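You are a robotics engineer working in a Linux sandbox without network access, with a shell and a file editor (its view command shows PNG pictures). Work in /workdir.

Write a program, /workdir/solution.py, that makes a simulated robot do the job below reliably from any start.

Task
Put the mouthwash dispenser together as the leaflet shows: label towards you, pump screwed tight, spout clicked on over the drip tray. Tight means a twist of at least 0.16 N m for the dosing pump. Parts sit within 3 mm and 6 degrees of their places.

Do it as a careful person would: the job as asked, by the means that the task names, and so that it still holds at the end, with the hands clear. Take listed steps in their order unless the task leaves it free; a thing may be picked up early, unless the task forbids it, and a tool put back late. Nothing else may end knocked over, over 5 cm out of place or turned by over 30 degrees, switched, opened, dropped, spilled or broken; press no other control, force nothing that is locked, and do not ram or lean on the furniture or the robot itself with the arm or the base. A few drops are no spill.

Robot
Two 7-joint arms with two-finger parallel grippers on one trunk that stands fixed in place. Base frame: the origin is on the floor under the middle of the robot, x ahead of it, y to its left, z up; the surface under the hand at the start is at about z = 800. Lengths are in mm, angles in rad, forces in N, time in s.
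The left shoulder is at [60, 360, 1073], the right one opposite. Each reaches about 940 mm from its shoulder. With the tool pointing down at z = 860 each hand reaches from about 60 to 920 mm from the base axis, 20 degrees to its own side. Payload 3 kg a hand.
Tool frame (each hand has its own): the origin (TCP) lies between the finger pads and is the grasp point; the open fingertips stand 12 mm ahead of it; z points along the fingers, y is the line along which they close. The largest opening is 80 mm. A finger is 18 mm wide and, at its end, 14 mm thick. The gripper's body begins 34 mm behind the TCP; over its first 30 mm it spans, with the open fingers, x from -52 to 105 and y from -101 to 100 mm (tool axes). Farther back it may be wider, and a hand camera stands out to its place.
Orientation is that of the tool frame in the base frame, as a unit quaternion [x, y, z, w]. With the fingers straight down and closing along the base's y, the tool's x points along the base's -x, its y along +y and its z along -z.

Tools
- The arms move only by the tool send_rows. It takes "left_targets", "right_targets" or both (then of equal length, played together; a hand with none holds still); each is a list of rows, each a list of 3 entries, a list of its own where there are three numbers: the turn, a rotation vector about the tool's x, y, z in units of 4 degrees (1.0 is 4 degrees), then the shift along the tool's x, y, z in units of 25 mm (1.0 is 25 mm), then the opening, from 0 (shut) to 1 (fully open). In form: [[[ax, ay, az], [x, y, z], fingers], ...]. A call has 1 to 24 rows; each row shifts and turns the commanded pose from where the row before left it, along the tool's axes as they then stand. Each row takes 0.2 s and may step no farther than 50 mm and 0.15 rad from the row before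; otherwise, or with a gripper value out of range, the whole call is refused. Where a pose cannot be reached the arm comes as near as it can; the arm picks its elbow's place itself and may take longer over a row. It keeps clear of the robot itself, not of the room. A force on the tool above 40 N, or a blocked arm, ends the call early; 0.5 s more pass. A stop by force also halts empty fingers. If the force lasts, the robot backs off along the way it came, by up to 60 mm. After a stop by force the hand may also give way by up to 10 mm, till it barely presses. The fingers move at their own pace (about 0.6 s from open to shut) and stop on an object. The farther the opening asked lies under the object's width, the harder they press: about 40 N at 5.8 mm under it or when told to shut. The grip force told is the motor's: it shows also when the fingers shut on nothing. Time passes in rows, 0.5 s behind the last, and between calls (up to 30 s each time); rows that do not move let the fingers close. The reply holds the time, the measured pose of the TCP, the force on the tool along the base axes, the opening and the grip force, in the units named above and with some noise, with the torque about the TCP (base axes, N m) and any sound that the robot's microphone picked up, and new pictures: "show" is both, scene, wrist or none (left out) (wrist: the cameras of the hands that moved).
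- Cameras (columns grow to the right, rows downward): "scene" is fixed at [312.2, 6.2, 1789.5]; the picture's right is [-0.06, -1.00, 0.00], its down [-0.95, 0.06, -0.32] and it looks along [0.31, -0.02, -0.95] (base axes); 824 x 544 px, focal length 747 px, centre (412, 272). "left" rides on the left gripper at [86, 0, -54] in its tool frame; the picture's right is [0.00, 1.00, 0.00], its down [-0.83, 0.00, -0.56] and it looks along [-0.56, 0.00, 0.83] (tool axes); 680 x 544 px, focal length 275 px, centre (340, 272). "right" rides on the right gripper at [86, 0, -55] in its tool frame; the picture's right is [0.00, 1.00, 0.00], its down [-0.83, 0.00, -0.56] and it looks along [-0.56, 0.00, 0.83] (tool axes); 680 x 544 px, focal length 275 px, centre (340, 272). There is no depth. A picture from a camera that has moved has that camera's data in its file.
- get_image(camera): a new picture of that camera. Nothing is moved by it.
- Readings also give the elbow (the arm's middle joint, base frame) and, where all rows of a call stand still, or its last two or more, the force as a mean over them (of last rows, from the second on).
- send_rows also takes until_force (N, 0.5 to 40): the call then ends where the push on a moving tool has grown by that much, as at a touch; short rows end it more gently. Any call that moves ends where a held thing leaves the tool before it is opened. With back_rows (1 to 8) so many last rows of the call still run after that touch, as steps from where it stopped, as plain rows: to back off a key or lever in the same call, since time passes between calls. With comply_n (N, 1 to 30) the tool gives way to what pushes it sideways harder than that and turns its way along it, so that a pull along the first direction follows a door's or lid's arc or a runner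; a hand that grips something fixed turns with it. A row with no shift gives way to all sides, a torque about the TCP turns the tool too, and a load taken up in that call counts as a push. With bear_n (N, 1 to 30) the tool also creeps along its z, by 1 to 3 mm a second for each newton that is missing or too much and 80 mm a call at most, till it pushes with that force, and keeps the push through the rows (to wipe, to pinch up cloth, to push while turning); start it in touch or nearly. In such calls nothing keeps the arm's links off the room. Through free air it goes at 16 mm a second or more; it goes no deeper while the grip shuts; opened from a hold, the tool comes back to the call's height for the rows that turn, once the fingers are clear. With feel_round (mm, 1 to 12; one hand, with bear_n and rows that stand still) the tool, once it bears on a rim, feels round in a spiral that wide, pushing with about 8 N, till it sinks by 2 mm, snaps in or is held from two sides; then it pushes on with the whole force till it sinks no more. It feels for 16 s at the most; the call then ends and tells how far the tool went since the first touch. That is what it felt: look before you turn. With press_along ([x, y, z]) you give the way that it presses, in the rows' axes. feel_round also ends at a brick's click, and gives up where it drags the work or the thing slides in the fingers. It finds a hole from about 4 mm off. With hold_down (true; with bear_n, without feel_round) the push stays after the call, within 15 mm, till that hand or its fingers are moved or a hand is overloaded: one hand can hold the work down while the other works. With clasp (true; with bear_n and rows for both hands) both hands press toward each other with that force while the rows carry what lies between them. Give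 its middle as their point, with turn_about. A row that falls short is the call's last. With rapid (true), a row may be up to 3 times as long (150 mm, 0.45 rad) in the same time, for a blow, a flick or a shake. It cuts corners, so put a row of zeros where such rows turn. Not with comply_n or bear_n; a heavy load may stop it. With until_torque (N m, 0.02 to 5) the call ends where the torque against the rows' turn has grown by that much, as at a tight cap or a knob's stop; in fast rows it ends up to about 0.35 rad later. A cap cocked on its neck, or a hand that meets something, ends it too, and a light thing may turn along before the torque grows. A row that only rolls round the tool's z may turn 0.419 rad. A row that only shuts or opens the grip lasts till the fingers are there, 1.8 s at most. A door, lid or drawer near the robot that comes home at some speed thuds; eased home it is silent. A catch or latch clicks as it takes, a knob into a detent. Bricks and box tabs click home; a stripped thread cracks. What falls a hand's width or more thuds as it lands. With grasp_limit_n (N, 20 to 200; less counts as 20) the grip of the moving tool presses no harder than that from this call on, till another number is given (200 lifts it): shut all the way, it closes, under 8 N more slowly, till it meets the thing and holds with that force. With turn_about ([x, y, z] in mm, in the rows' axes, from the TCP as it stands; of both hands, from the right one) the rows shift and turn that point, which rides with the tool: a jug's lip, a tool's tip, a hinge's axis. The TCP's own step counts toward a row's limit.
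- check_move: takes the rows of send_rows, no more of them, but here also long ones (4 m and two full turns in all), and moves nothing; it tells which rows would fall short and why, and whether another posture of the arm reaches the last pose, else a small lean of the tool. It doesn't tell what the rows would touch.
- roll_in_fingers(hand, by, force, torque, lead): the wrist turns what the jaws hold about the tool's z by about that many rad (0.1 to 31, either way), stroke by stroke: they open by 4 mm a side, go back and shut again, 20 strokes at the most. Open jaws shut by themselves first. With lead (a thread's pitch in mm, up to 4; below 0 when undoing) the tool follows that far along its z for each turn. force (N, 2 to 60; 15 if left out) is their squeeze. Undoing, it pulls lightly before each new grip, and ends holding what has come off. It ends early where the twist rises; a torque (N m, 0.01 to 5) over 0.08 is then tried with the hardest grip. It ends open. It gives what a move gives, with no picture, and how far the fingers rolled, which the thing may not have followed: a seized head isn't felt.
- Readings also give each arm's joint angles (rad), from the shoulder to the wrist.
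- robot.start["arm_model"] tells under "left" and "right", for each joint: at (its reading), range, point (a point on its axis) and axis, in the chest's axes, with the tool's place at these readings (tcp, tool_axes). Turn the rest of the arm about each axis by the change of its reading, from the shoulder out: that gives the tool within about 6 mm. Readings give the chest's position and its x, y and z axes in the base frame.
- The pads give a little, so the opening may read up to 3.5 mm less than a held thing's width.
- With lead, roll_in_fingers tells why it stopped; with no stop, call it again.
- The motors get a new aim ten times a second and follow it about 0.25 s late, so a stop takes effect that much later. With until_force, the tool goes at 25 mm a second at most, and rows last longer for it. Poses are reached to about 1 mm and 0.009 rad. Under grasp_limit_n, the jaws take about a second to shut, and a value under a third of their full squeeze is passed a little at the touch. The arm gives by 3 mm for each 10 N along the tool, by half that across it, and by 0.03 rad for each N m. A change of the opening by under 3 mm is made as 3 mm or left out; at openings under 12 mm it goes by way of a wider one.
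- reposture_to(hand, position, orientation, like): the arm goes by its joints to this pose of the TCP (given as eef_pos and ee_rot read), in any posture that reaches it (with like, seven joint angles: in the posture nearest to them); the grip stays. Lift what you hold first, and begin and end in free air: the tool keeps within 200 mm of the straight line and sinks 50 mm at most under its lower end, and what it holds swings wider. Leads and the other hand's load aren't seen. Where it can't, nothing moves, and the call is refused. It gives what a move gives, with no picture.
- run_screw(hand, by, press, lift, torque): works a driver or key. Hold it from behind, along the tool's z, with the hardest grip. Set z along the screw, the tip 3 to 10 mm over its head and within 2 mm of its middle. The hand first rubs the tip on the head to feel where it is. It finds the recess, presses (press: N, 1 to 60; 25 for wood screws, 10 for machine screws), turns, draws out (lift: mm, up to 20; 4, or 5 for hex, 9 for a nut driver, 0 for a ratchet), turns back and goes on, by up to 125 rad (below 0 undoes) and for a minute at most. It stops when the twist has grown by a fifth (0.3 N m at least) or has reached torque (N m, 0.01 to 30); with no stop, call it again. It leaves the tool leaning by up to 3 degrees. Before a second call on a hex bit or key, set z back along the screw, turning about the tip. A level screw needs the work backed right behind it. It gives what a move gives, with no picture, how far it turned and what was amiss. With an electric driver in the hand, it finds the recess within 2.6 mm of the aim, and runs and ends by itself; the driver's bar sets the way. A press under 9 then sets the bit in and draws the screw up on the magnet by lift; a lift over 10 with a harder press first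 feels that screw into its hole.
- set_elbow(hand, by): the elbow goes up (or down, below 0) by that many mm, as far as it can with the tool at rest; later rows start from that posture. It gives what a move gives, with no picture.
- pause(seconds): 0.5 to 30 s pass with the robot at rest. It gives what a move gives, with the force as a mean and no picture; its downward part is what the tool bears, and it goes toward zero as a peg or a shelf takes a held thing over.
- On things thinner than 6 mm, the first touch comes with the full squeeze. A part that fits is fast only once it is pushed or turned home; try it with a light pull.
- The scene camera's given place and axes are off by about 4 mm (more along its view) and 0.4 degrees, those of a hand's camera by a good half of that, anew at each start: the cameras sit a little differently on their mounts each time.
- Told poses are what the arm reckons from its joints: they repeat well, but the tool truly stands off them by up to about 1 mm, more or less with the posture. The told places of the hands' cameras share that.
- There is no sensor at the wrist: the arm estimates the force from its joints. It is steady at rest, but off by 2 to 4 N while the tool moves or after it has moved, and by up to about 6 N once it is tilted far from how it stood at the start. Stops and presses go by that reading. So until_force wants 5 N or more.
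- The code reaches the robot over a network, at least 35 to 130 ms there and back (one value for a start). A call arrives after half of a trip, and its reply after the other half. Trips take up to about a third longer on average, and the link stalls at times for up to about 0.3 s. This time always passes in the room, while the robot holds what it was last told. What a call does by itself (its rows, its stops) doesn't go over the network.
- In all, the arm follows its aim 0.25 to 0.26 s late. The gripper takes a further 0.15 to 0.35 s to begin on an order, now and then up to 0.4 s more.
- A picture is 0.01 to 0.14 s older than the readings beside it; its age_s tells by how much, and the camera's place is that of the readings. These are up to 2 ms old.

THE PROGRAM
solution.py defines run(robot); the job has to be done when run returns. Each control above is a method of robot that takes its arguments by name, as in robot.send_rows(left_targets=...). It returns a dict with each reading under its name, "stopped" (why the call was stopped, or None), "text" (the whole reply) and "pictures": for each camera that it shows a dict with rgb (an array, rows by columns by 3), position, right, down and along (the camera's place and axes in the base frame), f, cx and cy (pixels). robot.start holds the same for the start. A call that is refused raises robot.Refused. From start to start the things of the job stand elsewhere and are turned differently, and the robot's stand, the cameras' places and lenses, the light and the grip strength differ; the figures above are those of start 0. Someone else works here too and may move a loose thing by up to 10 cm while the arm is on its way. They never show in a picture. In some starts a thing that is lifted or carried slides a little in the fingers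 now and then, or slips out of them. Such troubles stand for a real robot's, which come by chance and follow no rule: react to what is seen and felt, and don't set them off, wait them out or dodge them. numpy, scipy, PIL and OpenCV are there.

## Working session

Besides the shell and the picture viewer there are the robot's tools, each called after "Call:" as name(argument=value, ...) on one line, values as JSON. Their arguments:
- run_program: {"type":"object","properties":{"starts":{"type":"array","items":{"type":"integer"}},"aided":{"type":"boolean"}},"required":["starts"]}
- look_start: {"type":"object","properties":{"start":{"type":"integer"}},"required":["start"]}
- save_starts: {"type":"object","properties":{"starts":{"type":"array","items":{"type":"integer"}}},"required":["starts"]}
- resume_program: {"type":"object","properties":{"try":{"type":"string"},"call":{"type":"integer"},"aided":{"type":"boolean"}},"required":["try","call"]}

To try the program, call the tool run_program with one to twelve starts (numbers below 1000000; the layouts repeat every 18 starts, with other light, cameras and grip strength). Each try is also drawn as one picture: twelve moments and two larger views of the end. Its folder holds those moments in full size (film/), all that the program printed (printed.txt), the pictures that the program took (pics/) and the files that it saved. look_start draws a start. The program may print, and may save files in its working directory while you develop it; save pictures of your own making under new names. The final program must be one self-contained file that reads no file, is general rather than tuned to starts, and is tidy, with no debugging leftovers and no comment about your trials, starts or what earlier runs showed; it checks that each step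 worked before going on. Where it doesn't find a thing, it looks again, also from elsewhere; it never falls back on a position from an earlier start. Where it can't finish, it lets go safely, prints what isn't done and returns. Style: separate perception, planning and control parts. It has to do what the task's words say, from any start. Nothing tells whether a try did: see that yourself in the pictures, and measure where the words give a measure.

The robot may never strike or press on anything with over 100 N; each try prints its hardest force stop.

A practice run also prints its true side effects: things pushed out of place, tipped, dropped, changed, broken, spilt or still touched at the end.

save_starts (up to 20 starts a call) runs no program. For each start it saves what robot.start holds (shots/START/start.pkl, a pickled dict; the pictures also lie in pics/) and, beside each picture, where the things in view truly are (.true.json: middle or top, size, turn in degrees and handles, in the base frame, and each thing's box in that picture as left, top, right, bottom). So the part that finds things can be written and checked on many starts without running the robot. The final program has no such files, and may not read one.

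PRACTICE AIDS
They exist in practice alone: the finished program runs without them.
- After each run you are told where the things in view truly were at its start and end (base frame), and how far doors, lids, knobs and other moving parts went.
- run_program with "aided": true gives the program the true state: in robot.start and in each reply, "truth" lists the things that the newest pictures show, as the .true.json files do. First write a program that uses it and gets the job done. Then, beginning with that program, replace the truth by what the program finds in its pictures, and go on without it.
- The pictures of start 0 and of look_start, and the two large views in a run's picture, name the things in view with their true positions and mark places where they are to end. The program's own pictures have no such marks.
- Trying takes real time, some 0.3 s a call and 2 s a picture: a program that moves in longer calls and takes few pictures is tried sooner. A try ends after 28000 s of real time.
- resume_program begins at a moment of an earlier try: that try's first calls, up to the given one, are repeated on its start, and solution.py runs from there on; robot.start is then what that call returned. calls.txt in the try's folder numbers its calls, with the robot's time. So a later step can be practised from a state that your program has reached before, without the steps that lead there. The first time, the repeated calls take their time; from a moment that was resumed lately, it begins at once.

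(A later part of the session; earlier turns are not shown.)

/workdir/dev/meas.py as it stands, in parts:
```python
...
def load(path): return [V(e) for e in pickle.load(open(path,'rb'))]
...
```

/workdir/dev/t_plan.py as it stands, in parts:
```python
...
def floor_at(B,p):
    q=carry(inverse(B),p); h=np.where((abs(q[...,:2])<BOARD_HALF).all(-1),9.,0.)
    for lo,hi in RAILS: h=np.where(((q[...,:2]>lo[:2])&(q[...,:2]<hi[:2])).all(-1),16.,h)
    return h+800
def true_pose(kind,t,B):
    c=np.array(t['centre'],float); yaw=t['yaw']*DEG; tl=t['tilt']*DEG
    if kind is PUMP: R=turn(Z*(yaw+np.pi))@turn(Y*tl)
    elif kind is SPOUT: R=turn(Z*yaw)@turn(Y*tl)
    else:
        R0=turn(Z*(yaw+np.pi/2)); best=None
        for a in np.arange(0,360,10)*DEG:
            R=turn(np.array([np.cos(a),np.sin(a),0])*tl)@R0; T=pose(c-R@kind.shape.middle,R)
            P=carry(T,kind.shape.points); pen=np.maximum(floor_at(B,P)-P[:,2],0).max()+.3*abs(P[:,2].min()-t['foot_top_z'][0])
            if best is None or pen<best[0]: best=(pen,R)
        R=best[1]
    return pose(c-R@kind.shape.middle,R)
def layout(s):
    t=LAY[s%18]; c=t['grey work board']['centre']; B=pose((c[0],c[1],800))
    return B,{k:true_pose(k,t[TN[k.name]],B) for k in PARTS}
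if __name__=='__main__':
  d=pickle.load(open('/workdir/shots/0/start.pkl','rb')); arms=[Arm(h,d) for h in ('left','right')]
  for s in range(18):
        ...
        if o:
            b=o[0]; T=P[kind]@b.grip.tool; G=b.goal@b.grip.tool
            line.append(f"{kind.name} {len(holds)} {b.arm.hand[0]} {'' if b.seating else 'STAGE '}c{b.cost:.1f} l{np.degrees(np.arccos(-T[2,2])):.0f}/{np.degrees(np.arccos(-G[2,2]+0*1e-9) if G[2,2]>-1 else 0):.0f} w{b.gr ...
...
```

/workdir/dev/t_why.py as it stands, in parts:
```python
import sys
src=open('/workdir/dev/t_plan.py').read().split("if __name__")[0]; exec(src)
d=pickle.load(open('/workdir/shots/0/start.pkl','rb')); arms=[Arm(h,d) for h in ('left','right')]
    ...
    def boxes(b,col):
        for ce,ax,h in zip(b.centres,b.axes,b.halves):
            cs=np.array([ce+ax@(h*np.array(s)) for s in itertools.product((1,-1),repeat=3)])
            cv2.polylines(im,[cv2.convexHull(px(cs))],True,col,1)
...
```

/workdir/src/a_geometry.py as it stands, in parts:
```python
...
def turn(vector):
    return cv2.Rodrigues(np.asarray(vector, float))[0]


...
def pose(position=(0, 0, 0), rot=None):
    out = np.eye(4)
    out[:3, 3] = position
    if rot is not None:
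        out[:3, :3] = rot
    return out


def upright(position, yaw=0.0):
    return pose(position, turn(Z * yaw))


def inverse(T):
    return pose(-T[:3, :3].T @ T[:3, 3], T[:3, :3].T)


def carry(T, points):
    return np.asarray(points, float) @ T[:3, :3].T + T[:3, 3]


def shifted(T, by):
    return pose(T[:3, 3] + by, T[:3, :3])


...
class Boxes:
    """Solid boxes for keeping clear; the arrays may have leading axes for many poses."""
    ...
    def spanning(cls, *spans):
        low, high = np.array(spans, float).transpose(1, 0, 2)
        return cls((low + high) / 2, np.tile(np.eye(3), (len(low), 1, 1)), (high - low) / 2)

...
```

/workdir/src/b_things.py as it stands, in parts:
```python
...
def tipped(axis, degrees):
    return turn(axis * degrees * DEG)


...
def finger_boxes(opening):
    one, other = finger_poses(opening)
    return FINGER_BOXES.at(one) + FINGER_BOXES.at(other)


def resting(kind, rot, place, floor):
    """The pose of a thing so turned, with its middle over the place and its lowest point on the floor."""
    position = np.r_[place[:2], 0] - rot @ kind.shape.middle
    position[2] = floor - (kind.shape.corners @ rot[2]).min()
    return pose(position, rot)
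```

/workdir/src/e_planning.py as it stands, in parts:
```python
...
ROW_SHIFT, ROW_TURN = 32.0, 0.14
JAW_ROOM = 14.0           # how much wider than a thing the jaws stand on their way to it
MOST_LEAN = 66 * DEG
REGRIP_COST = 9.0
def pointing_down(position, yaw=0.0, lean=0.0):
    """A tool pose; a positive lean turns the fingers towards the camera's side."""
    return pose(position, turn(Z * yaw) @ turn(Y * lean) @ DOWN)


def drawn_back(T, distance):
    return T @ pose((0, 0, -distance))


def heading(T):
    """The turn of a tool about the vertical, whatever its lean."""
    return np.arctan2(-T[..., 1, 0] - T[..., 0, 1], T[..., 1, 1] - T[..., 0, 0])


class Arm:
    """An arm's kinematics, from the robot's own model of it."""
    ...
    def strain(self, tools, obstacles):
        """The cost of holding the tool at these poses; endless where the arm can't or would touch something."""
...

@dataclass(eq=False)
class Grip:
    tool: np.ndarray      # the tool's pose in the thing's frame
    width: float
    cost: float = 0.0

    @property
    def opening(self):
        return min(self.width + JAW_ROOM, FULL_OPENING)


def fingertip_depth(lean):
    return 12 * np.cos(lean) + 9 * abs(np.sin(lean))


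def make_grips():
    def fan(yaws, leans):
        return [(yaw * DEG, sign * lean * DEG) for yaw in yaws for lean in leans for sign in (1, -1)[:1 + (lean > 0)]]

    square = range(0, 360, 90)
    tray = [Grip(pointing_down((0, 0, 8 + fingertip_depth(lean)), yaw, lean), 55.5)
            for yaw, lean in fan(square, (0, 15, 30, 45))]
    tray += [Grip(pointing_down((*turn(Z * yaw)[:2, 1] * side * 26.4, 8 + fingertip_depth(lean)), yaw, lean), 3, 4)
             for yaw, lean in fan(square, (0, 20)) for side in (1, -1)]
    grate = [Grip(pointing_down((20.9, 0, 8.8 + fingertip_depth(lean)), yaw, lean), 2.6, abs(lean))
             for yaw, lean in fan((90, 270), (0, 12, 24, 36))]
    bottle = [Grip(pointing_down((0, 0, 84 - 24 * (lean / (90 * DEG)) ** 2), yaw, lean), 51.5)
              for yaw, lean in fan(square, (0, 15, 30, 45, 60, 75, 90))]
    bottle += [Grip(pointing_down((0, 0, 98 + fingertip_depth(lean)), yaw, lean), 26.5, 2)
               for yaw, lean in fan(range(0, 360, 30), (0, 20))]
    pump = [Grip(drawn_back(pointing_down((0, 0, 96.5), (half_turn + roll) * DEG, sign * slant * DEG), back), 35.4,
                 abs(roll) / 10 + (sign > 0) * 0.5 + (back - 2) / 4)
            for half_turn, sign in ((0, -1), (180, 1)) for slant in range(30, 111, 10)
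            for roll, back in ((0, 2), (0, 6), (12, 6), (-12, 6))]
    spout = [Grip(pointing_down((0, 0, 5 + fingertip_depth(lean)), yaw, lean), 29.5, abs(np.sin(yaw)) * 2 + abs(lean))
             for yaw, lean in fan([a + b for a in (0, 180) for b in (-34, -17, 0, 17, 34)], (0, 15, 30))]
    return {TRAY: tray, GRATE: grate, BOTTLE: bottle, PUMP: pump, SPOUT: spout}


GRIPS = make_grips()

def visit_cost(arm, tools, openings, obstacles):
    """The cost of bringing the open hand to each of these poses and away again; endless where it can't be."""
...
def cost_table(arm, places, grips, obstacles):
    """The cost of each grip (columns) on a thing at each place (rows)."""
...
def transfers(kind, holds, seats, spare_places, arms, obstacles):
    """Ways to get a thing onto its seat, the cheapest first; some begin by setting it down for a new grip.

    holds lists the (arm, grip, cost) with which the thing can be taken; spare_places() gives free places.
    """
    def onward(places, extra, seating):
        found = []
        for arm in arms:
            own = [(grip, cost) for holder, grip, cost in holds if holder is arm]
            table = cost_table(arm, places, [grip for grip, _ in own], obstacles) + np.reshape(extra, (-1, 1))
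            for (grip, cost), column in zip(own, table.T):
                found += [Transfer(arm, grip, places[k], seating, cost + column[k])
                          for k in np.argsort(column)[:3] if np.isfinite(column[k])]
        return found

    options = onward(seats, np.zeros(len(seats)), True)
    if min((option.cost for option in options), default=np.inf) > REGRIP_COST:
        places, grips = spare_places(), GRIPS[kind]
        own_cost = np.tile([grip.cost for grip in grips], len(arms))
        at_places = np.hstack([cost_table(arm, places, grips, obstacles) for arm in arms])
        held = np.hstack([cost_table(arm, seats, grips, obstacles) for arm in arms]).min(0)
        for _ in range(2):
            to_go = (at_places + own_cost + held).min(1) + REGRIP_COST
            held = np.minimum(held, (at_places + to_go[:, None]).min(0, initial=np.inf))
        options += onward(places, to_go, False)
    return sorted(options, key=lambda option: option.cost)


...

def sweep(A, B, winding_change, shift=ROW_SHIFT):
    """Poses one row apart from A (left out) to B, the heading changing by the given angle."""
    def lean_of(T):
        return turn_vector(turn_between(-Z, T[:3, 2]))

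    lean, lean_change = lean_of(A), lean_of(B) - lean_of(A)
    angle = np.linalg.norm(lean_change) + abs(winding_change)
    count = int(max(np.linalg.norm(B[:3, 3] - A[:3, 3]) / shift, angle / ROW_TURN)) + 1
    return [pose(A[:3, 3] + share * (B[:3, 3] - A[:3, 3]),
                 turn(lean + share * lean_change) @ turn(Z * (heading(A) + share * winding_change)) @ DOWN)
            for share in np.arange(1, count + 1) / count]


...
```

View /workdir/v/a.png

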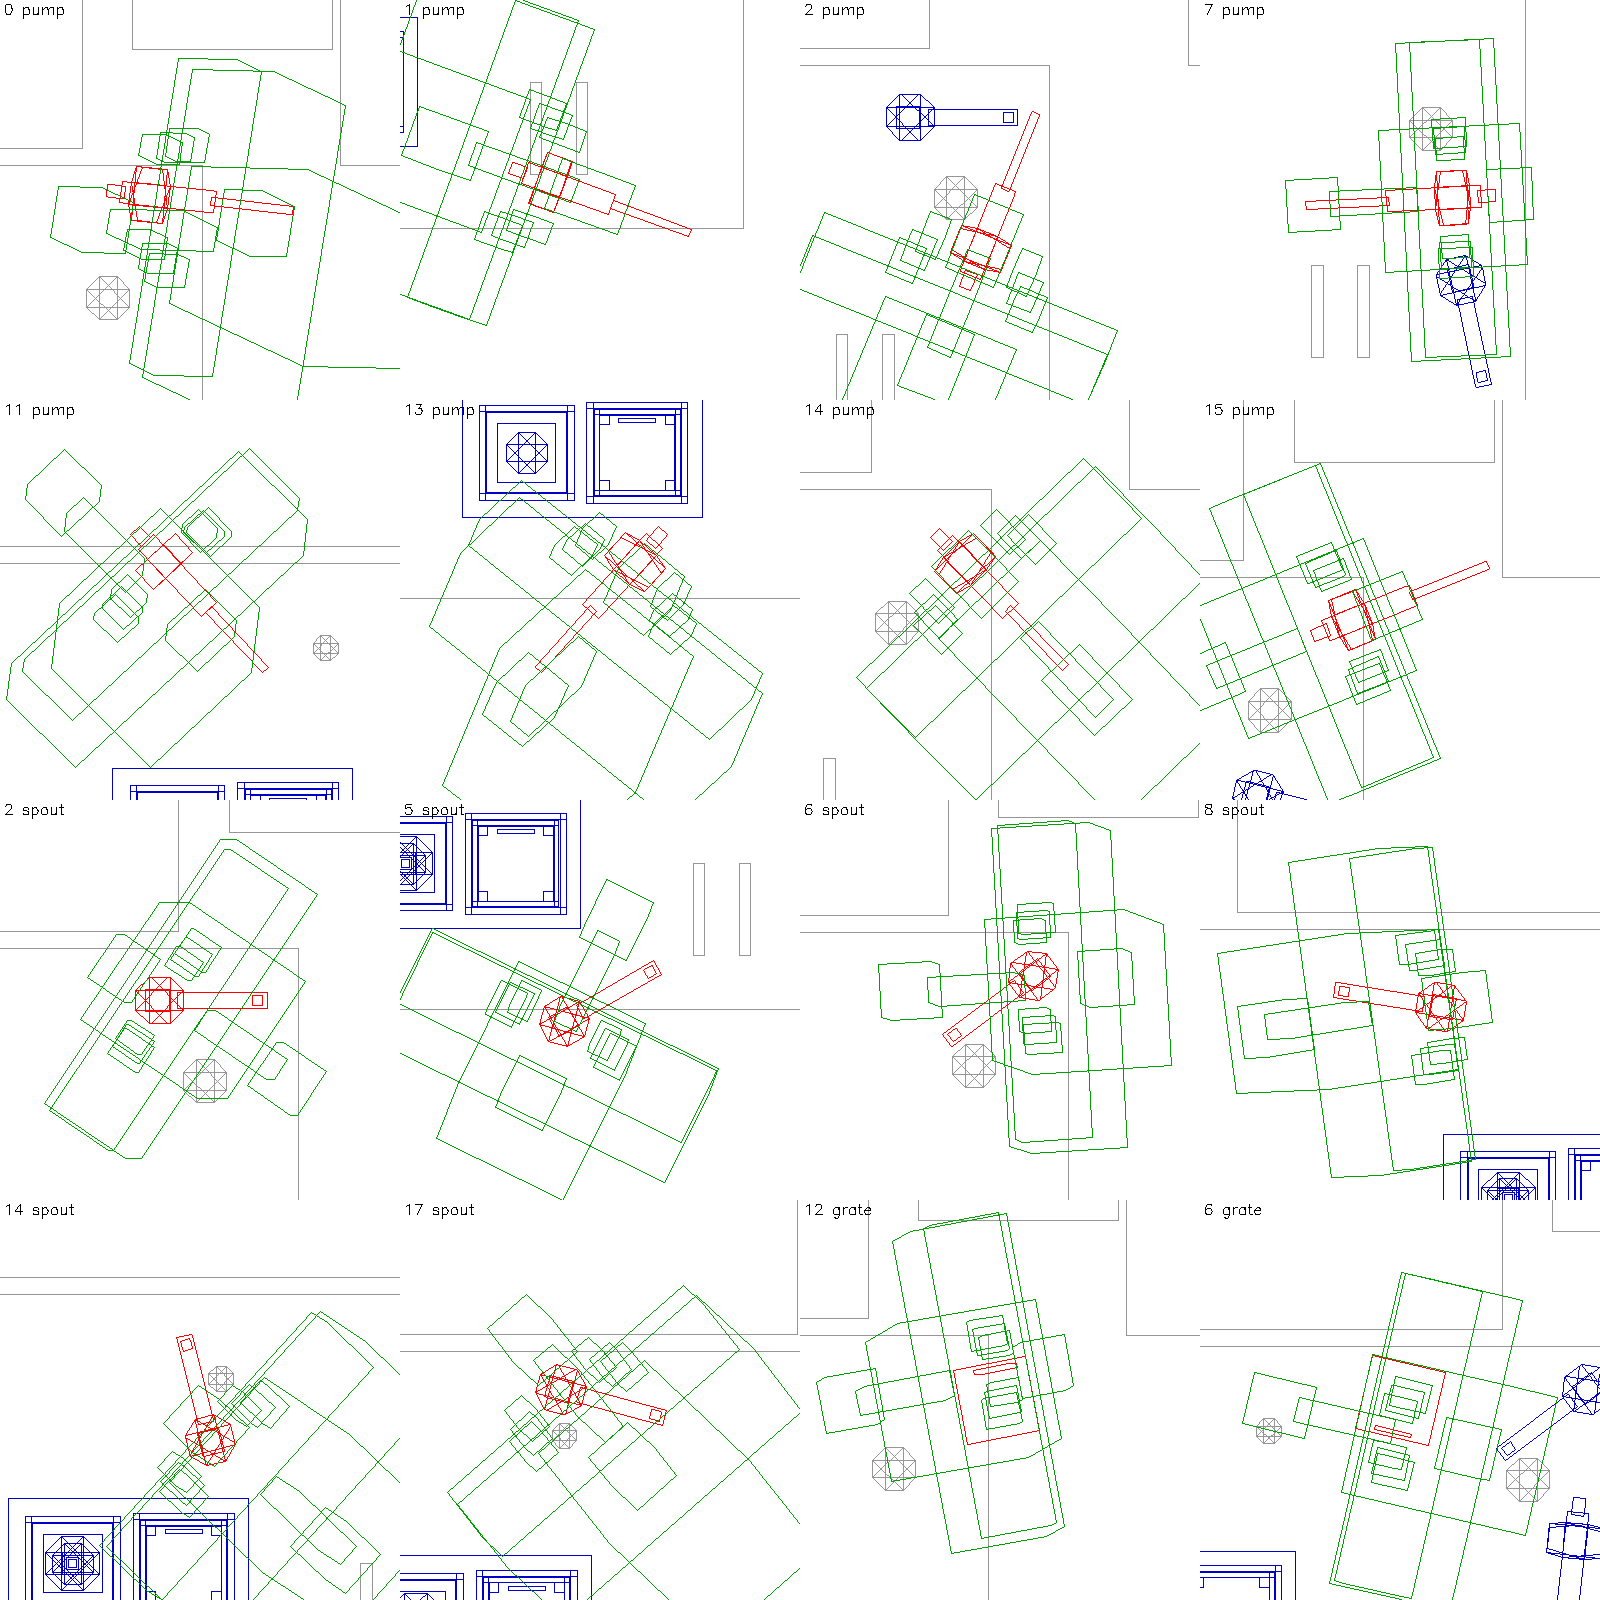

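```bash
cd /workdir && export OMP_NUM_THREADS=1 && python - <<'E'
import re
p='src/e_planning.py'; s=open(p).read()
a=s.index('def fingertip_depth'); b=s.index('GRIPS = make_grips()')
new='''def pinches(spots, yaws, leans, width, cost=0.0, frame=np.eye(4)):
    """Grips from above whose fingertips reach down to the given spots, at each yaw and lean (degrees)."""
    grips = []
    for spot, yaw, lean in itertools.product(spots, np.array(yaws) * DEG, np.array(leans) * DEG):
        fingertip_depth = 12 * np.cos(lean) + 9 * abs(np.sin(lean))
        grips.append(Grip(frame @ pointing_down(spot + fingertip_depth * Z, yaw, lean), width, cost + abs(lean)))
    return grips


def make_grips():
    square, both = (0, 90, 180, 270), (0, 180)
    slight, wide = (0, -12, 12, -24, 24), (0, -12, 12, -24, 24, -36, 36, -48, 48)

    tray = pinches([(0, 0, 8)], square, wide, 55.5)
    for yaw in square:
        tray += pinches([(0, 26.4, 8)], both, slight, 3, 4, upright((0, 0, 0), yaw * DEG))

    grate = pinches([(20.9, 0, 8.8)], (90, 270), wide, 2.6) + pinches([(20.9, 0, 8.8)], both, wide, 24, 4)

    bottle = [Grip(pointing_down((0, 0, 84 - 24 * (lean / 90) ** 2), yaw * DEG, lean * DEG), 51.5)
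              for yaw in square for lean in range(-90, 91, 15)]
    bottle += pinches([(0, 0, 98)], range(0, 360, 30), (0, -20, 20), 26.5, 2)

    pump = [Grip(drawn_back(pointing_down((0, 0, 96.5), (half_turn + roll) * DEG, sign * slant * DEG), back), 35.4,
                 abs(roll) / 10 + (sign > 0) * 0.5 + (back - 2) / 4)
            for half_turn, sign in ((0, -1), (180, 1)) for slant in range(30, 121, 10)
            for roll, back in ((0, 2), (0, 7), (12, 7), (-12, 7))]
    for roll in (0, -15, 15):
        lying = pose(rot=tipped(Z, roll) @ tipped(Y, -90))
        for half_turn, sign in ((0, 1), (180, -1)):
            pump += pinches([(72, 0, -7)], [half_turn], sign * np.array([20, 5, -10, -25, -40]), 16.2, 5, lying)
        pump += pinches([(40, 0, -5), (22, 0, -4)], both, wide, 5.2, 8, lying)

    fan = [half_turn + yaw for half_turn in both for yaw in (0, -19, 19, -38, 38)]
    spout = pinches([(0, 0, 5)], fan, slight, 29.5) + pinches([(0, 0, 10)], fan, wide, 29.5, 1)
    for grip in spout:
        grip.cost += 2 * abs(grip.tool[0, 1])
    spout += pinches([(32, 0, 9), (45, 0, 10), (58, 0, 10.5)], both, wide, 10.2, 6)
    for grip in pump + spout:
        grip.seats = grip.width > 20
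    return {TRAY: tray, GRATE: grate, BOTTLE: bottle, PUMP: pump, SPOUT: spout}


'''
s=s[:a]+new+s[b:]
s=s.replace("    cost: float = 0.0\n\n    @property\n    def opening","    cost: float = 0.0\n    seats: bool = True    # whether it is firm enough to seat the thing with\n\n    @property\n    def opening")
s=s.replace("JAW_ROOM = 14.0","JAW_ROOM = 10.0")
s=s.replace("own = [(grip, cost) for holder, grip, cost in holds if holder is arm]","own = [(grip, cost) for holder, grip, cost in holds if holder is arm and (grip.seats or not seating)]")
s=s.replace("places, grips = spare_places(), GRIPS[kind]","places, grips = spare_places(), [grip for grip in GRIPS[kind] if grip.seats and grip.cost < 1.5]")
open(p,'w').write(s)
p='dev/t_plan.py'; s=open(p).read()
s=s.replace("    return pose(c-R@kind.shape.middle,R)\ndef layout","    T=pose(c-R@kind.shape.middle,R); P=carry(T,kind.shape.points)\n    return shifted(T,Z*max(0,(floor_at(B,P)-P[:,2]).max()))\ndef layout")
open(p,'w').write(s)
E
python dev/t_plan.py
```

```text
0 tray 28 l c0.6 l0/0 w56 0.2s | grate 33 l c0.9 l9/0 w3 0.1s | bottle 88 l c0.0 l0/0 w52 0.2s | pump 9 r STAGE c20.2 l37/32 w35 1.1s | spout 71 l c0.0 l7/0 w30 0.2s
1 tray 62 l c0.6 l0/0 w56 0.2s | grate 2 r c3.8 l12/12 w3 0.1s | bottle 109 l c0.0 l0/0 w52 0.2s | pump 195 l c3.9 l39/50 w35 0.5s | spout 38 l c1.2 l7/0 w30 0.2s
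2 tray 28 l c0.6 l0/0 w56 0.1s | grate 17 l c3.4 l0/0 w3 0.1s | bottle 55 r c0.0 l0/0 w52 0.1s | pump 0 NONE | spout 7 r STAGE c20.2 l19/19 w10 1.4s
3 tray 64 l c0.8 l11/0 w56 0.2s | grate 29 l c0.8 l0/0 w3 0.1s | bottle 37 l c0.0 l0/0 w52 0.1s | pump 86 l c6.6 l23/60 w35 0.2s | spout 87 l c0.0 l7/0 w30 0.2s
4 tray 38 l c1.0 l7/12 w56 0.2s | grate 17 r c1.3 l11/12 w3 0.1s | bottle 57 l c0.4 l15/15 w52 0.2s | pump 83 r c6.5 l23/60 w35 0.2s | spout 100 l c1.5 l7/0 w30 0.2s
5 tray 103 l c0.6 l0/0 w56 0.3s | grate 9 l c0.8 l0/0 w3 0.1s | bottle 47 l c0.0 l0/0 w52 0.1s | pump 31 r STAGE c15.2 l10/10 w35 1.4s | spout 176 l c0.8 l2/0 w30 0.3s
6 tray 98 l c1.0 l18/0 w56 0.3s | grate 1 r c3.5 l12/12 w3 0.0s | bottle 97 l c0.0 l0/0 w52 0.2s | pump 35 r STAGE c15.7 l23/23 w35 1.4s | spout 3 r c7.3 l19/24 w30 0.1s
7 tray 96 r c0.6 l0/0 w56 0.3s | grate 40 r c1.4 l14/12 w3 0.1s | bottle 15 l c1.8 l30/30 w52 0.1s | pump 10 r STAGE c21.0 l10/10 w5 1.1s | spout 105 r c0.0 l7/0 w30 0.2s
8 tray 37 l c0.6 l0/0 w56 0.2s | grate 21 l c2.9 l23/24 w3 0.1s | bottle 57 l c0.0 l0/0 w52 0.2s | pump 90 r c4.6 l30/50 w35 0.3s | spout 0 NONE
9 tray 107 l c0.9 l15/0 w56 0.3s | grate 25 l c2.5 l24/12 w3 0.1s | bottle 54 l c0.0 l0/0 w52 0.2s | pump 74 l c3.1 l40/40 w35 0.6s | spout 110 l c0.0 l7/0 w30 0.2s
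10 tray 7 l c1.3 l0/0 w56 0.1s | grate 43 r c1.0 l14/0 w3 0.1s | bottle 20 l c0.4 l15/15 w52 0.1s | pump 91 r c4.0 l40/50 w35 0.3s | spout 15 r c3.4 l18/12 w30 0.1s
11 tray 83 l c0.8 l13/0 w56 0.2s | grate 8 r c2.0 l12/12 w3 0.1s | bottle 105 l c0.0 l0/0 w52 0.2s | pump 8 r STAGE c21.0 l0/10 w5 1.0s | spout 33 r c1.4 l19/12 w30 0.1s
12 tray 6 l c2.9 l0/0 w56 0.1s | grate 0 NONE | bottle 92 l c0.0 l0/0 w52 0.2s | pump 89 r c3.5 l45/40 w35 0.4s | spout 238 l c0.0 l7/0 w30 0.3s
13 tray 40 l c0.8 l12/0 w56 0.2s | grate 21 l c0.8 l0/0 w3 0.1s | bottle 73 l c0.0 l0/0 w52 0.2s | pump 38 l STAGE c20.4 l3/2 w5 1.2s | spout 10 r c3.9 l19/24 w30 0.1s
14 tray 15 l c2.3 l12/12 w56 0.1s | grate 6 r c2.0 l12/12 w3 0.1s | bottle 58 l c0.0 l0/0 w52 0.1s | pump 8 r STAGE c20.1 l25/20 w16 1.1s | spout 3 r STAGE c11.0 l6/6 w30 1.4s
15 tray 10 l c4.6 l0/0 w3 0.1s | grate 37 r c3.7 l24/24 w3 0.1s | bottle 35 r c0.4 l15/15 w52 0.2s | pump 2 r STAGE c20.7 l12/12 w35 1.0s | spout 36 r c4.2 l31/24 w30 0.1s
16 tray 45 r c2.3 l24/24 w56 0.2s | grate 13 r c1.6 l20/12 w3 0.1s | bottle 49 l c4.0 l15/15 w52 0.1s | pump 57 r c4.5 l29/60 w35 0.2s | spout 12 r c2.7 l18/24 w30 0.1s
17 tray 114 l c0.8 l11/0 w56 0.3s | grate 40 l c0.8 l0/0 w3 0.1s | bottle 56 l c0.0 l0/0 w52 0.1s | pump 27 l STAGE c12.1 l0/0 w35 1.3s | spout 13 l c3.4 l30/24 w30 0.1s
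```

```bash
cd /workdir && export OMP_NUM_THREADS=1 && cat > dev/t_why2.py <<'E'
import sys
src=open('/workdir/dev/t_plan.py').read().split("if __name__")[0]; exec(src)
d=pickle.load(open('/workdir/shots/0/start.pkl','rb')); arms=[Arm(h,d) for h in ('left','right')]
for s,kind in [(12,GRATE),(8,SPOUT),(2,PUMP)]:
    B,P=layout(s); P[STAND]=B@STAND_ON_BOARD
    for k in PARTS:
        if k is kind: break
        base,off=SEATS[k]; P[k]=pose(carry(P[base],off))
    obs=(SURROUNDINGS+BOARD.boxes).at(B); names=['table','wall','jug','mug','l2','roll','stamp','leaflet','board','rail','rail']+['holder']*4+['peg']*4
    for k,T in P.items():
        if k is not kind: obs=obs+k.boxes.at(T); names+=[k.name]*len(k.boxes.halves)
    print(s,kind.name,P[kind][:3,2].round(2)*100)
    g=GRIPS[kind]; tools=P[kind]@np.array([x.tool for x in g]); lean=np.degrees(np.arccos(-tools[:,2,2]))
    G=[];F=[]
    for j in range(len(names)):
        o=Boxes(obs.centres[j:j+1],obs.axes[j:j+1],obs.halves[j:j+1])
        G.append(np.min([HAND_BOXES.at(drawn_back(tools,b)).gap(o) for b in (0,12,25,45,70)],0))
        F.append([min(finger_boxes(x.opening).at(drawn_back(t[None],b)).gap(o)[0] for b in (0,25)) for x,t in zip(g,tools)] if names[j] in('board','holder','table') else np.full(len(g),25))
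    G=np.array(G);F=np.array(F)
    reach=np.min([a.strain(tools,obs) for a in arms],0); free=np.min([a.strain(tools,Boxes.spanning(((0,0,0),(1,1,1)))) for a in arms],0)
    sc=np.minimum(G.min(0)-3.5,F.min(0)-.9)
    for k in np.argsort(-sc)[:10]:
        print('  w%.0f lean %.0f az %.0f head %.0f body %.1f %s fing %.1f %s reach %.1f free %.1f'%(g[k].width,lean[k],np.degrees(np.arctan2(tools[k,1,2],tools[k,0,2])),np.degrees(heading(tools[k])),G[:,k].min(),names[G[:,k].argmin()],F[:,k].min(),names[F[:,k].argmin()],reach[k],free[k]))
E
python dev/t_why2.py; python - <<'E'
import cv2,numpy as np,glob
ims=[cv2.imread(glob.glob(f'/workdir/shots/{s}/pics/*right.png')[0]) for s in (12,2)]+[cv2.imread(glob.glob(f'/workdir/shots/{s}/pics/*left.png')[0]) for s in (8,)]
cv2.imwrite('/workdir/v/a.png',np.hstack(ims))
E
```

```text
12 grate [  0. -28.  96.]
  w3 lean 9 az -60 head -80 body -5.0 roll fing 9.0 board reach 0.0 free 0.0
  w3 lean 5 az 62 head -79 body -7.1 roll fing 9.1 board reach 0.0 free 0.0
  w3 lean 9 az -60 head 100 body -7.2 roll fing 9.0 board reach 0.0 free 0.0
  w3 lean 20 az -71 head 100 body -7.9 holder fing 9.0 board reach 0.0 free 0.0
  w3 lean 20 az -71 head -80 body -7.9 holder fing 9.0 board reach 0.9 free 0.9
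  w3 lean 16 az 90 head -79 body -9.7 roll fing 9.0 board reach 0.0 free 0.0
  w3 lean 5 az 62 head 101 body -10.0 roll fing 9.1 board reach 0.0 free 0.0
  w24 lean 22 az 56 head -171 body -13.1 stamp fing 8.5 table reach inf free inf
  w24 lean 22 az 56 head 9 body -13.3 stamp fing 8.5 table reach 0.0 free 0.0
  w3 lean 28 az 95 head -79 body -14.0 roll fing 9.5 board reach 0.0 free 0.0
8 spout [ 2. 12. 99.]
  w30 lean 6 az 39 head -118 body 12.1 leaflet fing 10.7 board reach inf free inf
  w30 lean 8 az 10 head -137 body 25.0 table fing 9.4 board reach 1.2 free 1.2
  w30 lean 6 az 39 head 62 body 11.4 leaflet fing 10.7 board reach inf free inf
  w30 lean 18 az -123 head 43 body 12.7 leaflet fing 8.2 board reach inf free inf
  w30 lean 7 az -99 head -137 body 13.5 leaflet fing 7.9 board reach inf free inf
  w30 lean 7 az -99 head 43 body 9.3 bottle fing 7.9 board reach inf free inf
  w30 lean 19 az 31 head -136 body 9.2 bottle fing 9.1 board reach inf free 0.1
  w30 lean 6 az 39 head 62 body 8.6 leaflet fing 5.8 board reach inf free inf
  w30 lean 6 az 39 head -118 body 9.3 leaflet fing 5.8 board reach inf free inf
  w30 lean 8 az 10 head -137 body 25.0 leaflet fing 4.4 board reach 1.3 free 1.3
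2 pump [-91.  37.  17.]
  w35 lean 50 az -22 head 158 body 5.4 holder fing -0.3 holder reach 0.1 free 0.1
  w35 lean 20 az -22 head 158 body 1.8 holder fing -0.8 holder reach 0.0 free 0.0
  w35 lean 51 az -14 head 150 body 9.1 board fing -1.3 holder reach 1.5 free 1.5
  w5 lean 37 az 135 head -20 body 15.3 stamp fing -1.5 board reach inf free inf
  w35 lean 41 az -10 head 152 body 14.0 holder fing -1.8 holder reach 0.1 free 0.1
  w35 lean 32 az -4 head 153 body 8.7 holder fing -2.0 holder reach 0.0 free 0.0
  w35 lean 32 az -4 head -27 body 4.4 rail fing -2.0 holder reach 0.0 free 0.0
  w5 lean 22 az 158 head -22 body 0.6 holder fing 3.4 board reach inf free inf
  w5 lean 15 az 59 head 155 body 2.3 holder fing -2.0 board reach 0.0 free 0.0
  w5 lean 15 az 59 head -25 body 2.3 holder fing -2.0 board reach 0.0 free 0.0
```

View /workdir/v/a.png

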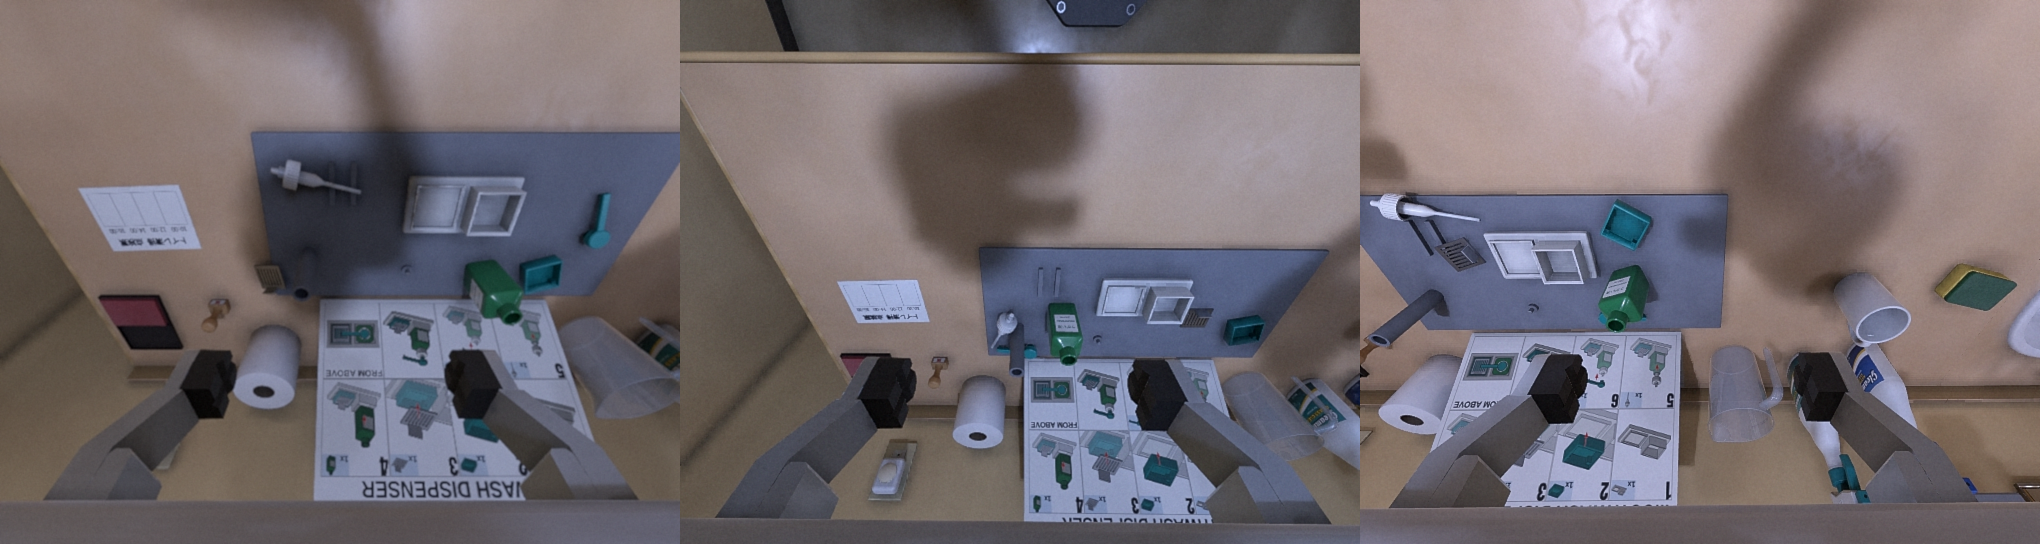

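```bash
cd /workdir && export OMP_NUM_THREADS=1 && python - <<'E'
p='src/e_planning.py'; s=open(p).read()
a=s.index('@dataclass\nclass Transfer'); b=s.index('def sweep')
new='''@dataclass
class Hold:
    arm: Arm
    grip: Grip
    tool: np.ndarray      # the tool's pose in the thing's frame before the jaws shut
    opening: float
    cost: float


# Tighter and skewed ways onto a grip, as (turn of the tool, jaw room); a light thing lines up as the jaws shut.
MAKESHIFTS = [(np.eye(4), 6.0)] + [
    (pose(rot=tipped(X, cant) @ tipped(Z, skew)), JAW_ROOM + 4)
    for cant, skew in ((0, 20), (0, -20), (14, 0), (-14, 0), (14, 14), (14, -14), (-14, 14), (-14, -14))]


def holds_on(kind, T, arms, obstacles, thorough=True):
    """The holds with which a thing can be taken where it lies."""
    def tried(ways, penalty):
        trials = [(grip, grip.tool @ skew, min(grip.width + room, FULL_OPENING))
                  for grip in GRIPS[kind] for skew, room in ways]
        _, tools, openings = map(np.array, zip(*trials))
        return [Hold(arm, *trial, trial[0].cost + cost + penalty) for arm in arms
                for trial, cost in zip(trials, visit_cost(arm, T @ tools, openings, obstacles)) if np.isfinite(cost)]

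    holds = tried([(np.eye(4), JAW_ROOM)], 0)
    if thorough and min((hold.cost for hold in holds), default=np.inf) > REGRIP_COST:
        holds += tried(MAKESHIFTS, 6)
    return sorted(holds, key=lambda hold: hold.cost)


@dataclass
class Transfer:
    hold: Hold
    goal: np.ndarray
    seating: bool         # whether the goal is the seat, or a place to take a new grip at
    cost: float


def transfers(kind, holds, seats, spare_places, arms, obstacles):
    """Ways to get a thing onto its seat, the cheapest first; some begin by setting it down for a new grip."""
    def onward(places, extra, seating):
        found = []
        for arm in arms:
            own = [hold for hold in holds if hold.arm is arm and (hold.grip.seats or not seating)][:60]
            table = cost_table(arm, places, [hold.grip for hold in own], obstacles) + np.reshape(extra, (-1, 1))
            found += [Transfer(hold, places[k], seating, hold.cost + column[k]) for hold, column in zip(own, table.T)
                      for k in np.argsort(column)[:3] if np.isfinite(column[k])]
        return found

    options = onward(seats, np.zeros(len(seats)), True)
    if min((option.cost for option in options), default=np.inf) > REGRIP_COST:
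        places, grips = spare_places(), [grip for grip in GRIPS[kind] if grip.seats and grip.cost < 1.5]
        at_places = np.hstack([cost_table(arm, places, grips, obstacles) for arm in arms])
        at_seat = np.hstack([cost_table(arm, seats, grips, obstacles) for arm in arms]).min(0)
        to_go = (at_places + at_seat + np.tile([grip.cost for grip in grips], len(arms))).min(1, initial=np.inf)
        options += onward(places, np.minimum(to_go, 2 * REGRIP_COST) + REGRIP_COST, False)
    return sorted(options, key=lambda option: option.cost)


'''
s=s[:a]+new+s[b:]
open(p,'w').write(s)
p='dev/t_plan.py'; s=open(p).read()
s=s.replace("b=o[0]; T=P[kind]@b.grip.tool; G=b.goal@b.grip.tool","b=o[0]; b.grip=b.hold.grip; b.arm=b.hold.arm; T=P[kind]@b.hold.tool; G=b.goal@b.grip.tool")
open(p,'w').write(s)
E
python dev/t_plan.py
cat > dev/t_mc.py <<'E'
import sys
src=open('/workdir/dev/t_plan.py').read().split("if __name__")[0]; exec(src)
d=pickle.load(open('/workdir/shots/0/start.pkl','rb')); arms=[Arm(h,d) for h in ('left','right')]
rng=np.random.default_rng(0); n=bad=0
for rep in range(3):
  for s in range(18):
    B,P=layout(s); P[STAND]=B@STAND_ON_BOARD
    for kind in PARTS:
        obs=(SURROUNDINGS+BOARD.boxes).at(B)
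        for k,T in P.items():
            if k is not kind: obs=obs+k.boxes.at(T)
        for _ in range(100):
            a=rng.uniform(0,7); c=carry(P[kind],kind.shape.middle)+rng.uniform(40,100)*np.array([np.cos(a),np.sin(a),0])
            T=resting(kind,turn(Z*rng.uniform(-.6,.6))@P[kind][:3,:3],c,800); Q=carry(T,kind.shape.points); T=shifted(T,Z*(floor_at(B,Q)-Q[:,2]).max())
            if kind.boxes.at(shifted(T,Z*9)).gap(obs)[0]>6: break
        h=holds_on(kind,T,arms,obs); n+=1
        if not h: bad+=1; print(s,kind.name,'none',carry(inverse(B),c),B[:3,3])
        base,off=SEATS[kind]; P[kind]=pose(carry(P[base],off))
print(n,bad)
E
python dev/t_mc.py
```

```text
0 tray 28 l c0.6 l0/0 w56 0.2s | grate 33 l c0.9 l9/0 w3 0.1s | bottle 88 l c0.0 l0/0 w52 0.2s | pump 9 r STAGE c20.2 l37/32 w35 1.1s | spout 71 l c0.0 l7/0 w30 0.2s
1 tray 62 l c0.6 l0/0 w56 0.2s | grate 2 r c3.8 l12/12 w3 0.1s | bottle 109 l c0.0 l0/0 w52 0.2s | pump 195 l c3.9 l39/50 w35 0.5s | spout 38 l c1.2 l7/0 w30 0.2s
2 tray 28 l c0.6 l0/0 w56 0.1s | grate 17 l c3.4 l0/0 w3 0.1s | bottle 55 r c0.0 l0/0 w52 0.2s | pump 9 r c11.6 l33/50 w35 1.9s | spout 16 r STAGE c20.2 l19/19 w10 2.0s
3 tray 64 l c0.8 l11/0 w56 0.2s | grate 29 l c0.8 l0/0 w3 0.1s | bottle 37 l c0.0 l0/0 w52 0.1s | pump 86 l c6.6 l23/60 w35 0.2s | spout 87 l c0.0 l7/0 w30 0.2s
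4 tray 38 l c1.0 l7/12 w56 0.2s | grate 17 r c1.3 l11/12 w3 0.1s | bottle 57 l c0.4 l15/15 w52 0.2s | pump 83 r c6.5 l23/60 w35 0.2s | spout 100 l c1.5 l7/0 w30 0.2s
5 tray 103 l c0.6 l0/0 w56 0.3s | grate 9 l c0.8 l0/0 w3 0.1s | bottle 47 l c0.0 l0/0 w52 0.1s | pump 31 r STAGE c15.2 l10/10 w35 1.3s | spout 176 l c0.8 l2/0 w30 0.3s
6 tray 98 l c1.0 l18/0 w56 0.3s | grate 1 r c3.5 l12/12 w3 0.1s | bottle 97 l c0.0 l0/0 w52 0.2s | pump 35 r STAGE c15.7 l23/23 w35 1.3s | spout 3 r c7.3 l19/24 w30 0.1s
7 tray 96 r c0.6 l0/0 w56 0.3s | grate 40 r c1.4 l14/12 w3 0.1s | bottle 15 l c1.8 l30/30 w52 0.1s | pump 10 r STAGE c21.0 l10/10 w5 1.1s | spout 105 r c0.0 l7/0 w30 0.2s
8 tray 37 l c0.6 l0/0 w56 0.2s | grate 21 l c2.9 l23/24 w3 0.1s | bottle 57 l c0.0 l0/0 w52 0.2s | pump 90 r c4.6 l30/50 w35 0.3s | spout 18 l c8.5 l23/12 w30 0.8s
9 tray 107 l c0.9 l15/0 w56 0.3s | grate 25 l c2.5 l24/12 w3 0.1s | bottle 54 l c0.0 l0/0 w52 0.2s | pump 74 l c3.1 l40/40 w35 0.6s | spout 110 l c0.0 l7/0 w30 0.2s
10 tray 7 l c1.3 l0/0 w56 0.1s | grate 43 r c1.0 l14/0 w3 0.1s | bottle 20 l c0.4 l15/15 w52 0.1s | pump 91 r c4.0 l40/50 w35 0.3s | spout 15 r c3.4 l18/12 w30 0.1s
11 tray 83 l c0.8 l13/0 w56 0.3s | grate 8 r c2.0 l12/12 w3 0.1s | bottle 105 l c0.0 l0/0 w52 0.2s | pump 8 r STAGE c21.0 l0/10 w5 1.0s | spout 33 r c1.4 l19/12 w30 0.1s
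12 tray 6 l c2.9 l0/0 w56 0.1s | grate 8 r c9.5 l17/12 w3 0.7s | bottle 92 l c0.0 l0/0 w52 0.2s | pump 89 r c3.5 l45/40 w35 0.4s | spout 238 l c0.0 l7/0 w30 0.3s
13 tray 40 l c0.8 l12/0 w56 0.2s | grate 21 l c0.8 l0/0 w3 0.1s | bottle 73 l c0.0 l0/0 w52 0.2s | pump 38 l STAGE c20.4 l3/2 w5 1.2s | spout 10 r c3.9 l19/24 w30 0.1s
14 tray 15 l c2.3 l12/12 w56 0.1s | grate 6 r c2.0 l12/12 w3 0.1s | bottle 58 l c0.0 l0/0 w52 0.2s | pump 8 r STAGE c20.1 l25/20 w16 1.0s | spout 3 r STAGE c11.0 l6/6 w30 1.4s
15 tray 10 l c4.6 l0/0 w3 0.1s | grate 37 r c3.7 l24/24 w3 0.1s | bottle 35 r c0.4 l15/15 w52 0.2s | pump 2 r STAGE c20.7 l12/12 w35 1.0s | spout 36 r c4.2 l31/24 w30 0.1s
16 tray 45 r c2.3 l24/24 w56 0.2s | grate 13 r c1.6 l20/12 w3 0.1s | bottle 49 l c4.0 l15/15 w52 0.1s | pump 57 r c4.5 l29/60 w35 0.2s | spout 12 r c2.7 l18/24 w30 0.1s
17 tray 114 l c0.8 l11/0 w56 0.3s | grate 40 l c0.8 l0/0 w3 0.1s | bottle 56 l c0.0 l0/0 w52 0.1s | pump 27 l STAGE c12.1 l0/0 w35 1.3s | spout 13 l c3.4 l30/24 w30 0.1s
0 pump none [ 137.1 -243.5   19.2] [640.  40. 800.]
2 spout none [ 157.9 -275.3   18. ] [740. -10. 800.]
12 grate none [ 154.9 -291.1   18.4] [ 590. -110.  800.]
14 pump none [ 140.9 -295.9   19.2] [740. -10. 800.]
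15 pump none [ 177.6 -309.4   21.8] [690. -10. 800.]
14 pump none [ 112.  -269.    19.2] [740. -10. 800.]
15 pump none [ 155.5 -233.3   21.8] [690. -10. 800.]
270 7
```

```bash
cd /workdir && cat dev/e8.py dev/e9.py dev/e10.py dev/e3.py; cat runs/013_start5/printed.txt | tail -30; grep -h -i "short" runs/*/printed.txt | head -5 | cut -c1-600
```

```text
def run(robot):
    b=Bot(robot); R='right'; b.grip[R]=0.
    def D(yaw): return Rz(rad(yaw))@DOWN
    def up(p,d): return np.array(p,float)+[0,0,d]
    def extra(rep): return [l for l in rep['text'].split('\n') if not l.startswith(('left','right','chest'))]
    b.move(R,[([650.3,-24.2,985],D(90))],hold=2)
    for k in range(22):
        rep=b.upd(robot.send_rows(right_targets=[[[0,0,0],[0,0,1/25],0]]+[[[0,0,0],[0,0,0],0]]*2))
        t=''
        if k%3==2:
            b.snap(R,'k%d'%k); t=[(b.truth[n]['centre'],b.truth[n]['foot_top_z'],b.truth[n]['tilt']) for n in ('pump spout','dosing pump')]
        print(k,rep['right_eef_pos'],rep['right_ft_force'],rep['right_gripper_width'],extra(rep),t)
        if rep['right_ft_force'][2]>33 or rep['stopped']: break
    b.still(R,.6); b.move(R,[([650,-24.2,1020],D(90))],hold=2); b.snap(R,'done'); print([(b.truth[n]) for n in ('pump spout','dosing pump')])
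    b.save()
def run(robot):
    b=Bot(robot); R='right'; b.grip[R]=0.
    def D(yaw): return Rz(rad(yaw))@DOWN
    def extra(rep): return [l for l in rep['text'].split('\n') if not l.startswith(('left_','right_','chest'))]
    b.move(R,[([650.3,-24.2,985],D(90))],hold=2)
    b.upd(robot.send_rows(right_targets=[[[0,0,0],[0,0,2/25],0]]*9))
    for k in range(20):
        rep=b.upd(robot.send_rows(right_targets=[[[0,0,0],[0,0,1/25],0]]+[[[0,0,0],[0,0,0],0]]*2))
        t=''
        if k%3==2:
            b.snap(R,'k%d'%k); t=[(b.truth[n]['centre'],b.truth[n]['foot_top_z'],b.truth[n]['tilt']) for n in ('pump spout','dosing pump')]
        print(k,rep['right_eef_pos'],rep['right_ft_force'],rep['right_gripper_width'],extra(rep),t, [k for k in rep if not k.startswith(('left_','right_'))])
        if rep['right_ft_force'][2]>36 or rep['stopped']: break
    b.upd(robot.send_rows(right_targets=[[[0,0,0],[0,0,-rep['right_ft_force'][2]/1.6/25/4],0]]*4))
    for k in range(8):
        rep=b.upd(robot.send_rows(right_targets=[[[0,0,0],[0,0,-1/25],0]]+[[[0,0,0],[0,0,0],0]]*2))
        print(k,rep['right_eef_pos'],rep['right_ft_force'],rep['right_gripper_width'],extra(rep))
    b.snap(R,'pulled'); print([(b.truth[n]) for n in ('pump spout','dosing pump','square mouthwash bottle')])
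    b.save()
def run(robot):
    b=Bot(robot); L,R='left','right'
    def D(yaw): return Rz(rad(yaw))@DOWN
    RL=Rz(rad(-90))@Ry(rad(-45))@DOWN
    b.move(L,[([480,230,1060],D(-90)),([480,160,1060],RL)],hold=2)
    for yaw in (0,90,180):
        b.move(R,[([480,-110,1000],D(yaw))],hold=2); b.snap(L,'h%d'%yaw)
    b.move(R,[([480,-110,1000],D(90)),([480,-110,1000],D(-90))],hold=2); b.snap(L,'h270')
    b.save()
def run(robot):
    b=Bot(robot)
    def D(yaw): return Rz(rad(yaw))@DOWN
    def tr(*names):
        for n in names: print('   TRUTH',b.truth.get(n))
    def short(rep): print('   ',[l for l in rep['text'].split('\n') if not any(k in l for k in ('elbow','chest','joint','ee_rot','left_'))])
    def up(p,d): return np.array(p,float)+[0,0,d]
    L,R='left','right'
    a=Rz(rad(-3))@np.array([np.sin(rad(80.5)),0,np.cos(rad(80.5))])
    g=np.array([671,-174.1,821.7])+a*34.5
    Rg=Rz(rad(-15))@DOWN
    b.move(R,[(g-Rg[:,2]*130,Rg)],grip=.65); b.move(R,[(g-Rg[:,2]*50,Rg)],hold=2); b.snap(R,'pump_pre')
    b.move(R,[(g-Rg[:,2]*2,Rg)],step=15,hold=2); short(b.still(R,0.)); b.snap(R,'pump_grip')
    b.move(R,[(up(g,130),Rg)],step=25,hold=2); b.snap(R,'pump_held')
    for az in (40,55,70,85,100):
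        Rp=Rz(rad(az))@Ry(rad(-80.5))@DOWN
        p=np.array([650,-24.2,930.5])-Rp[:,2]*2
        way=[([650,-174,1045],Rp),(up(p,115),Rp),(p,Rp),(p-Rp[:,2]*70,Rp)]
        t=robot.check_move(right_targets=b.rows(R,way,step=4000,astep=5))['text']; print(az,t)
        if t.startswith('every'): break
    b.move(R,way[:2],hold=2); b.snap(R,'pump_over'); b.snap('scene','s1'); tr('dosing pump')
    b.move(R,[(up(p,45),Rp)],step=5,hold=0,until_force=6); b.snap(R,'pump_in')
    short(b.move(R,[(up(p,-2),Rp)],step=4,hold=0,until_force=6)); b.snap('scene','s2'); tr('dosing pump')
    short(b.still(R,.7)); q=b.pose(R)[0]; b.move(R,[(q-Rp[:,2]*70,Rp)],step=15,hold=2); b.snap(R,'pump_set'); tr('dosing pump','square mouthwash bottle')
    b.move(R,[([600,-80,1040],Rz(rad(az))@Ry(rad(-40))@DOWN),([650,-24.2,1010],D(30))],hold=2); b.snap(R,'pump_top'); tr('dosing pump')
    b.save()
move left [ 480  160 1060] err [-0.2 -0.6  0.2] [ 0.1   0.33 -0.05] F [-0.3, 1.1, -1.7] w 80.0 q [0.571, -0.295, -0.326, 2.515, 0.892, 0.911, -1.894]
move right [ 480 -110 1000] err [0.1 0.1 0.4] [0. 0. 0.] F [-0.4, -2.8, -0.8] w 80.0 q [0.276, -0.087, 0.26, 2.365, 0.03, 0.86, 0.515]
move right [ 480 -110 1000] err [0.6 0.1 0.5] [ 0.    0.16 -0.16] F [-1.2, -0.8, -0.6] w 80.0 q [0.34, -0.084, 0.195, 2.36, 0.023, 0.866, -1.051]
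move right [ 480 -110 1000] err [0.3 0.  0.1] [-0.23  0.    0.  ] F [-2.1, -1.8, -0.7] w 80.0 q [0.401, -0.084, 0.134, 2.363, 0.01, 0.862, -2.613]
move right [ 480 -110 1000] err [-0.1  0.   0. ] [ 0.08 -0.08 -0.  ] F [-2.5, 0.2, 0.7] w 80.0 q [0.192, -0.091, 0.342, 2.367, 0.042, 0.859, 2.075]
{'stopped': None, 'text': 'left hand would fall short: row 1 (row 1: the arm is stretched; short by 49.0 mm and 0.0 rad; no clear posture reaches the last pose from here)', 'left hand would fall short': 'row 1 (row 1: the arm is stretched; short by 49.0 mm and 0.0 rad; no clear posture reaches the last pose from here)', 'truth': [{'name': 'drip tray', 'centre': [571.0, 136.0, 820.0], 'size': [56.0, 56.0, 22.0], 'yaw': 108.0, 'tilt': 0, 'foot_top_z': [809.0, 831.0]}, {'name': 'drip grate', 'centre': [681.0, 79.0, 820.0], 'size': [49.0, 49.0, 22.0], 'yaw': 65.0, 'tilt': 0, 'foot_top_z': [809.0, 
{'stopped': None, 'text': 'left hand would fall short: row 1, 2 (row 1: joint 7 at its end (1 is at the shoulder); short by 40.0 mm and 0.593 rad; another posture of the arm reaches the last pose)', 'left hand would fall short': 'row 1, 2 (row 1: joint 7 at its end (1 is at the shoulder); short by 40.0 mm and 0.593 rad; another posture of the arm reaches the last pose)', 'truth': [{'name': 'drip tray', 'centre': [571.0, 136.0, 820.0], 'size': [56.0, 56.0, 22.0], 'yaw': 108.0, 'tilt': 0, 'foot_top_z': [809.0, 831.0]}, {'name': 'drip grate', 'centre': [681.0, 79.0, 820.0], 'size': [49.0, 49.0, 2
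```

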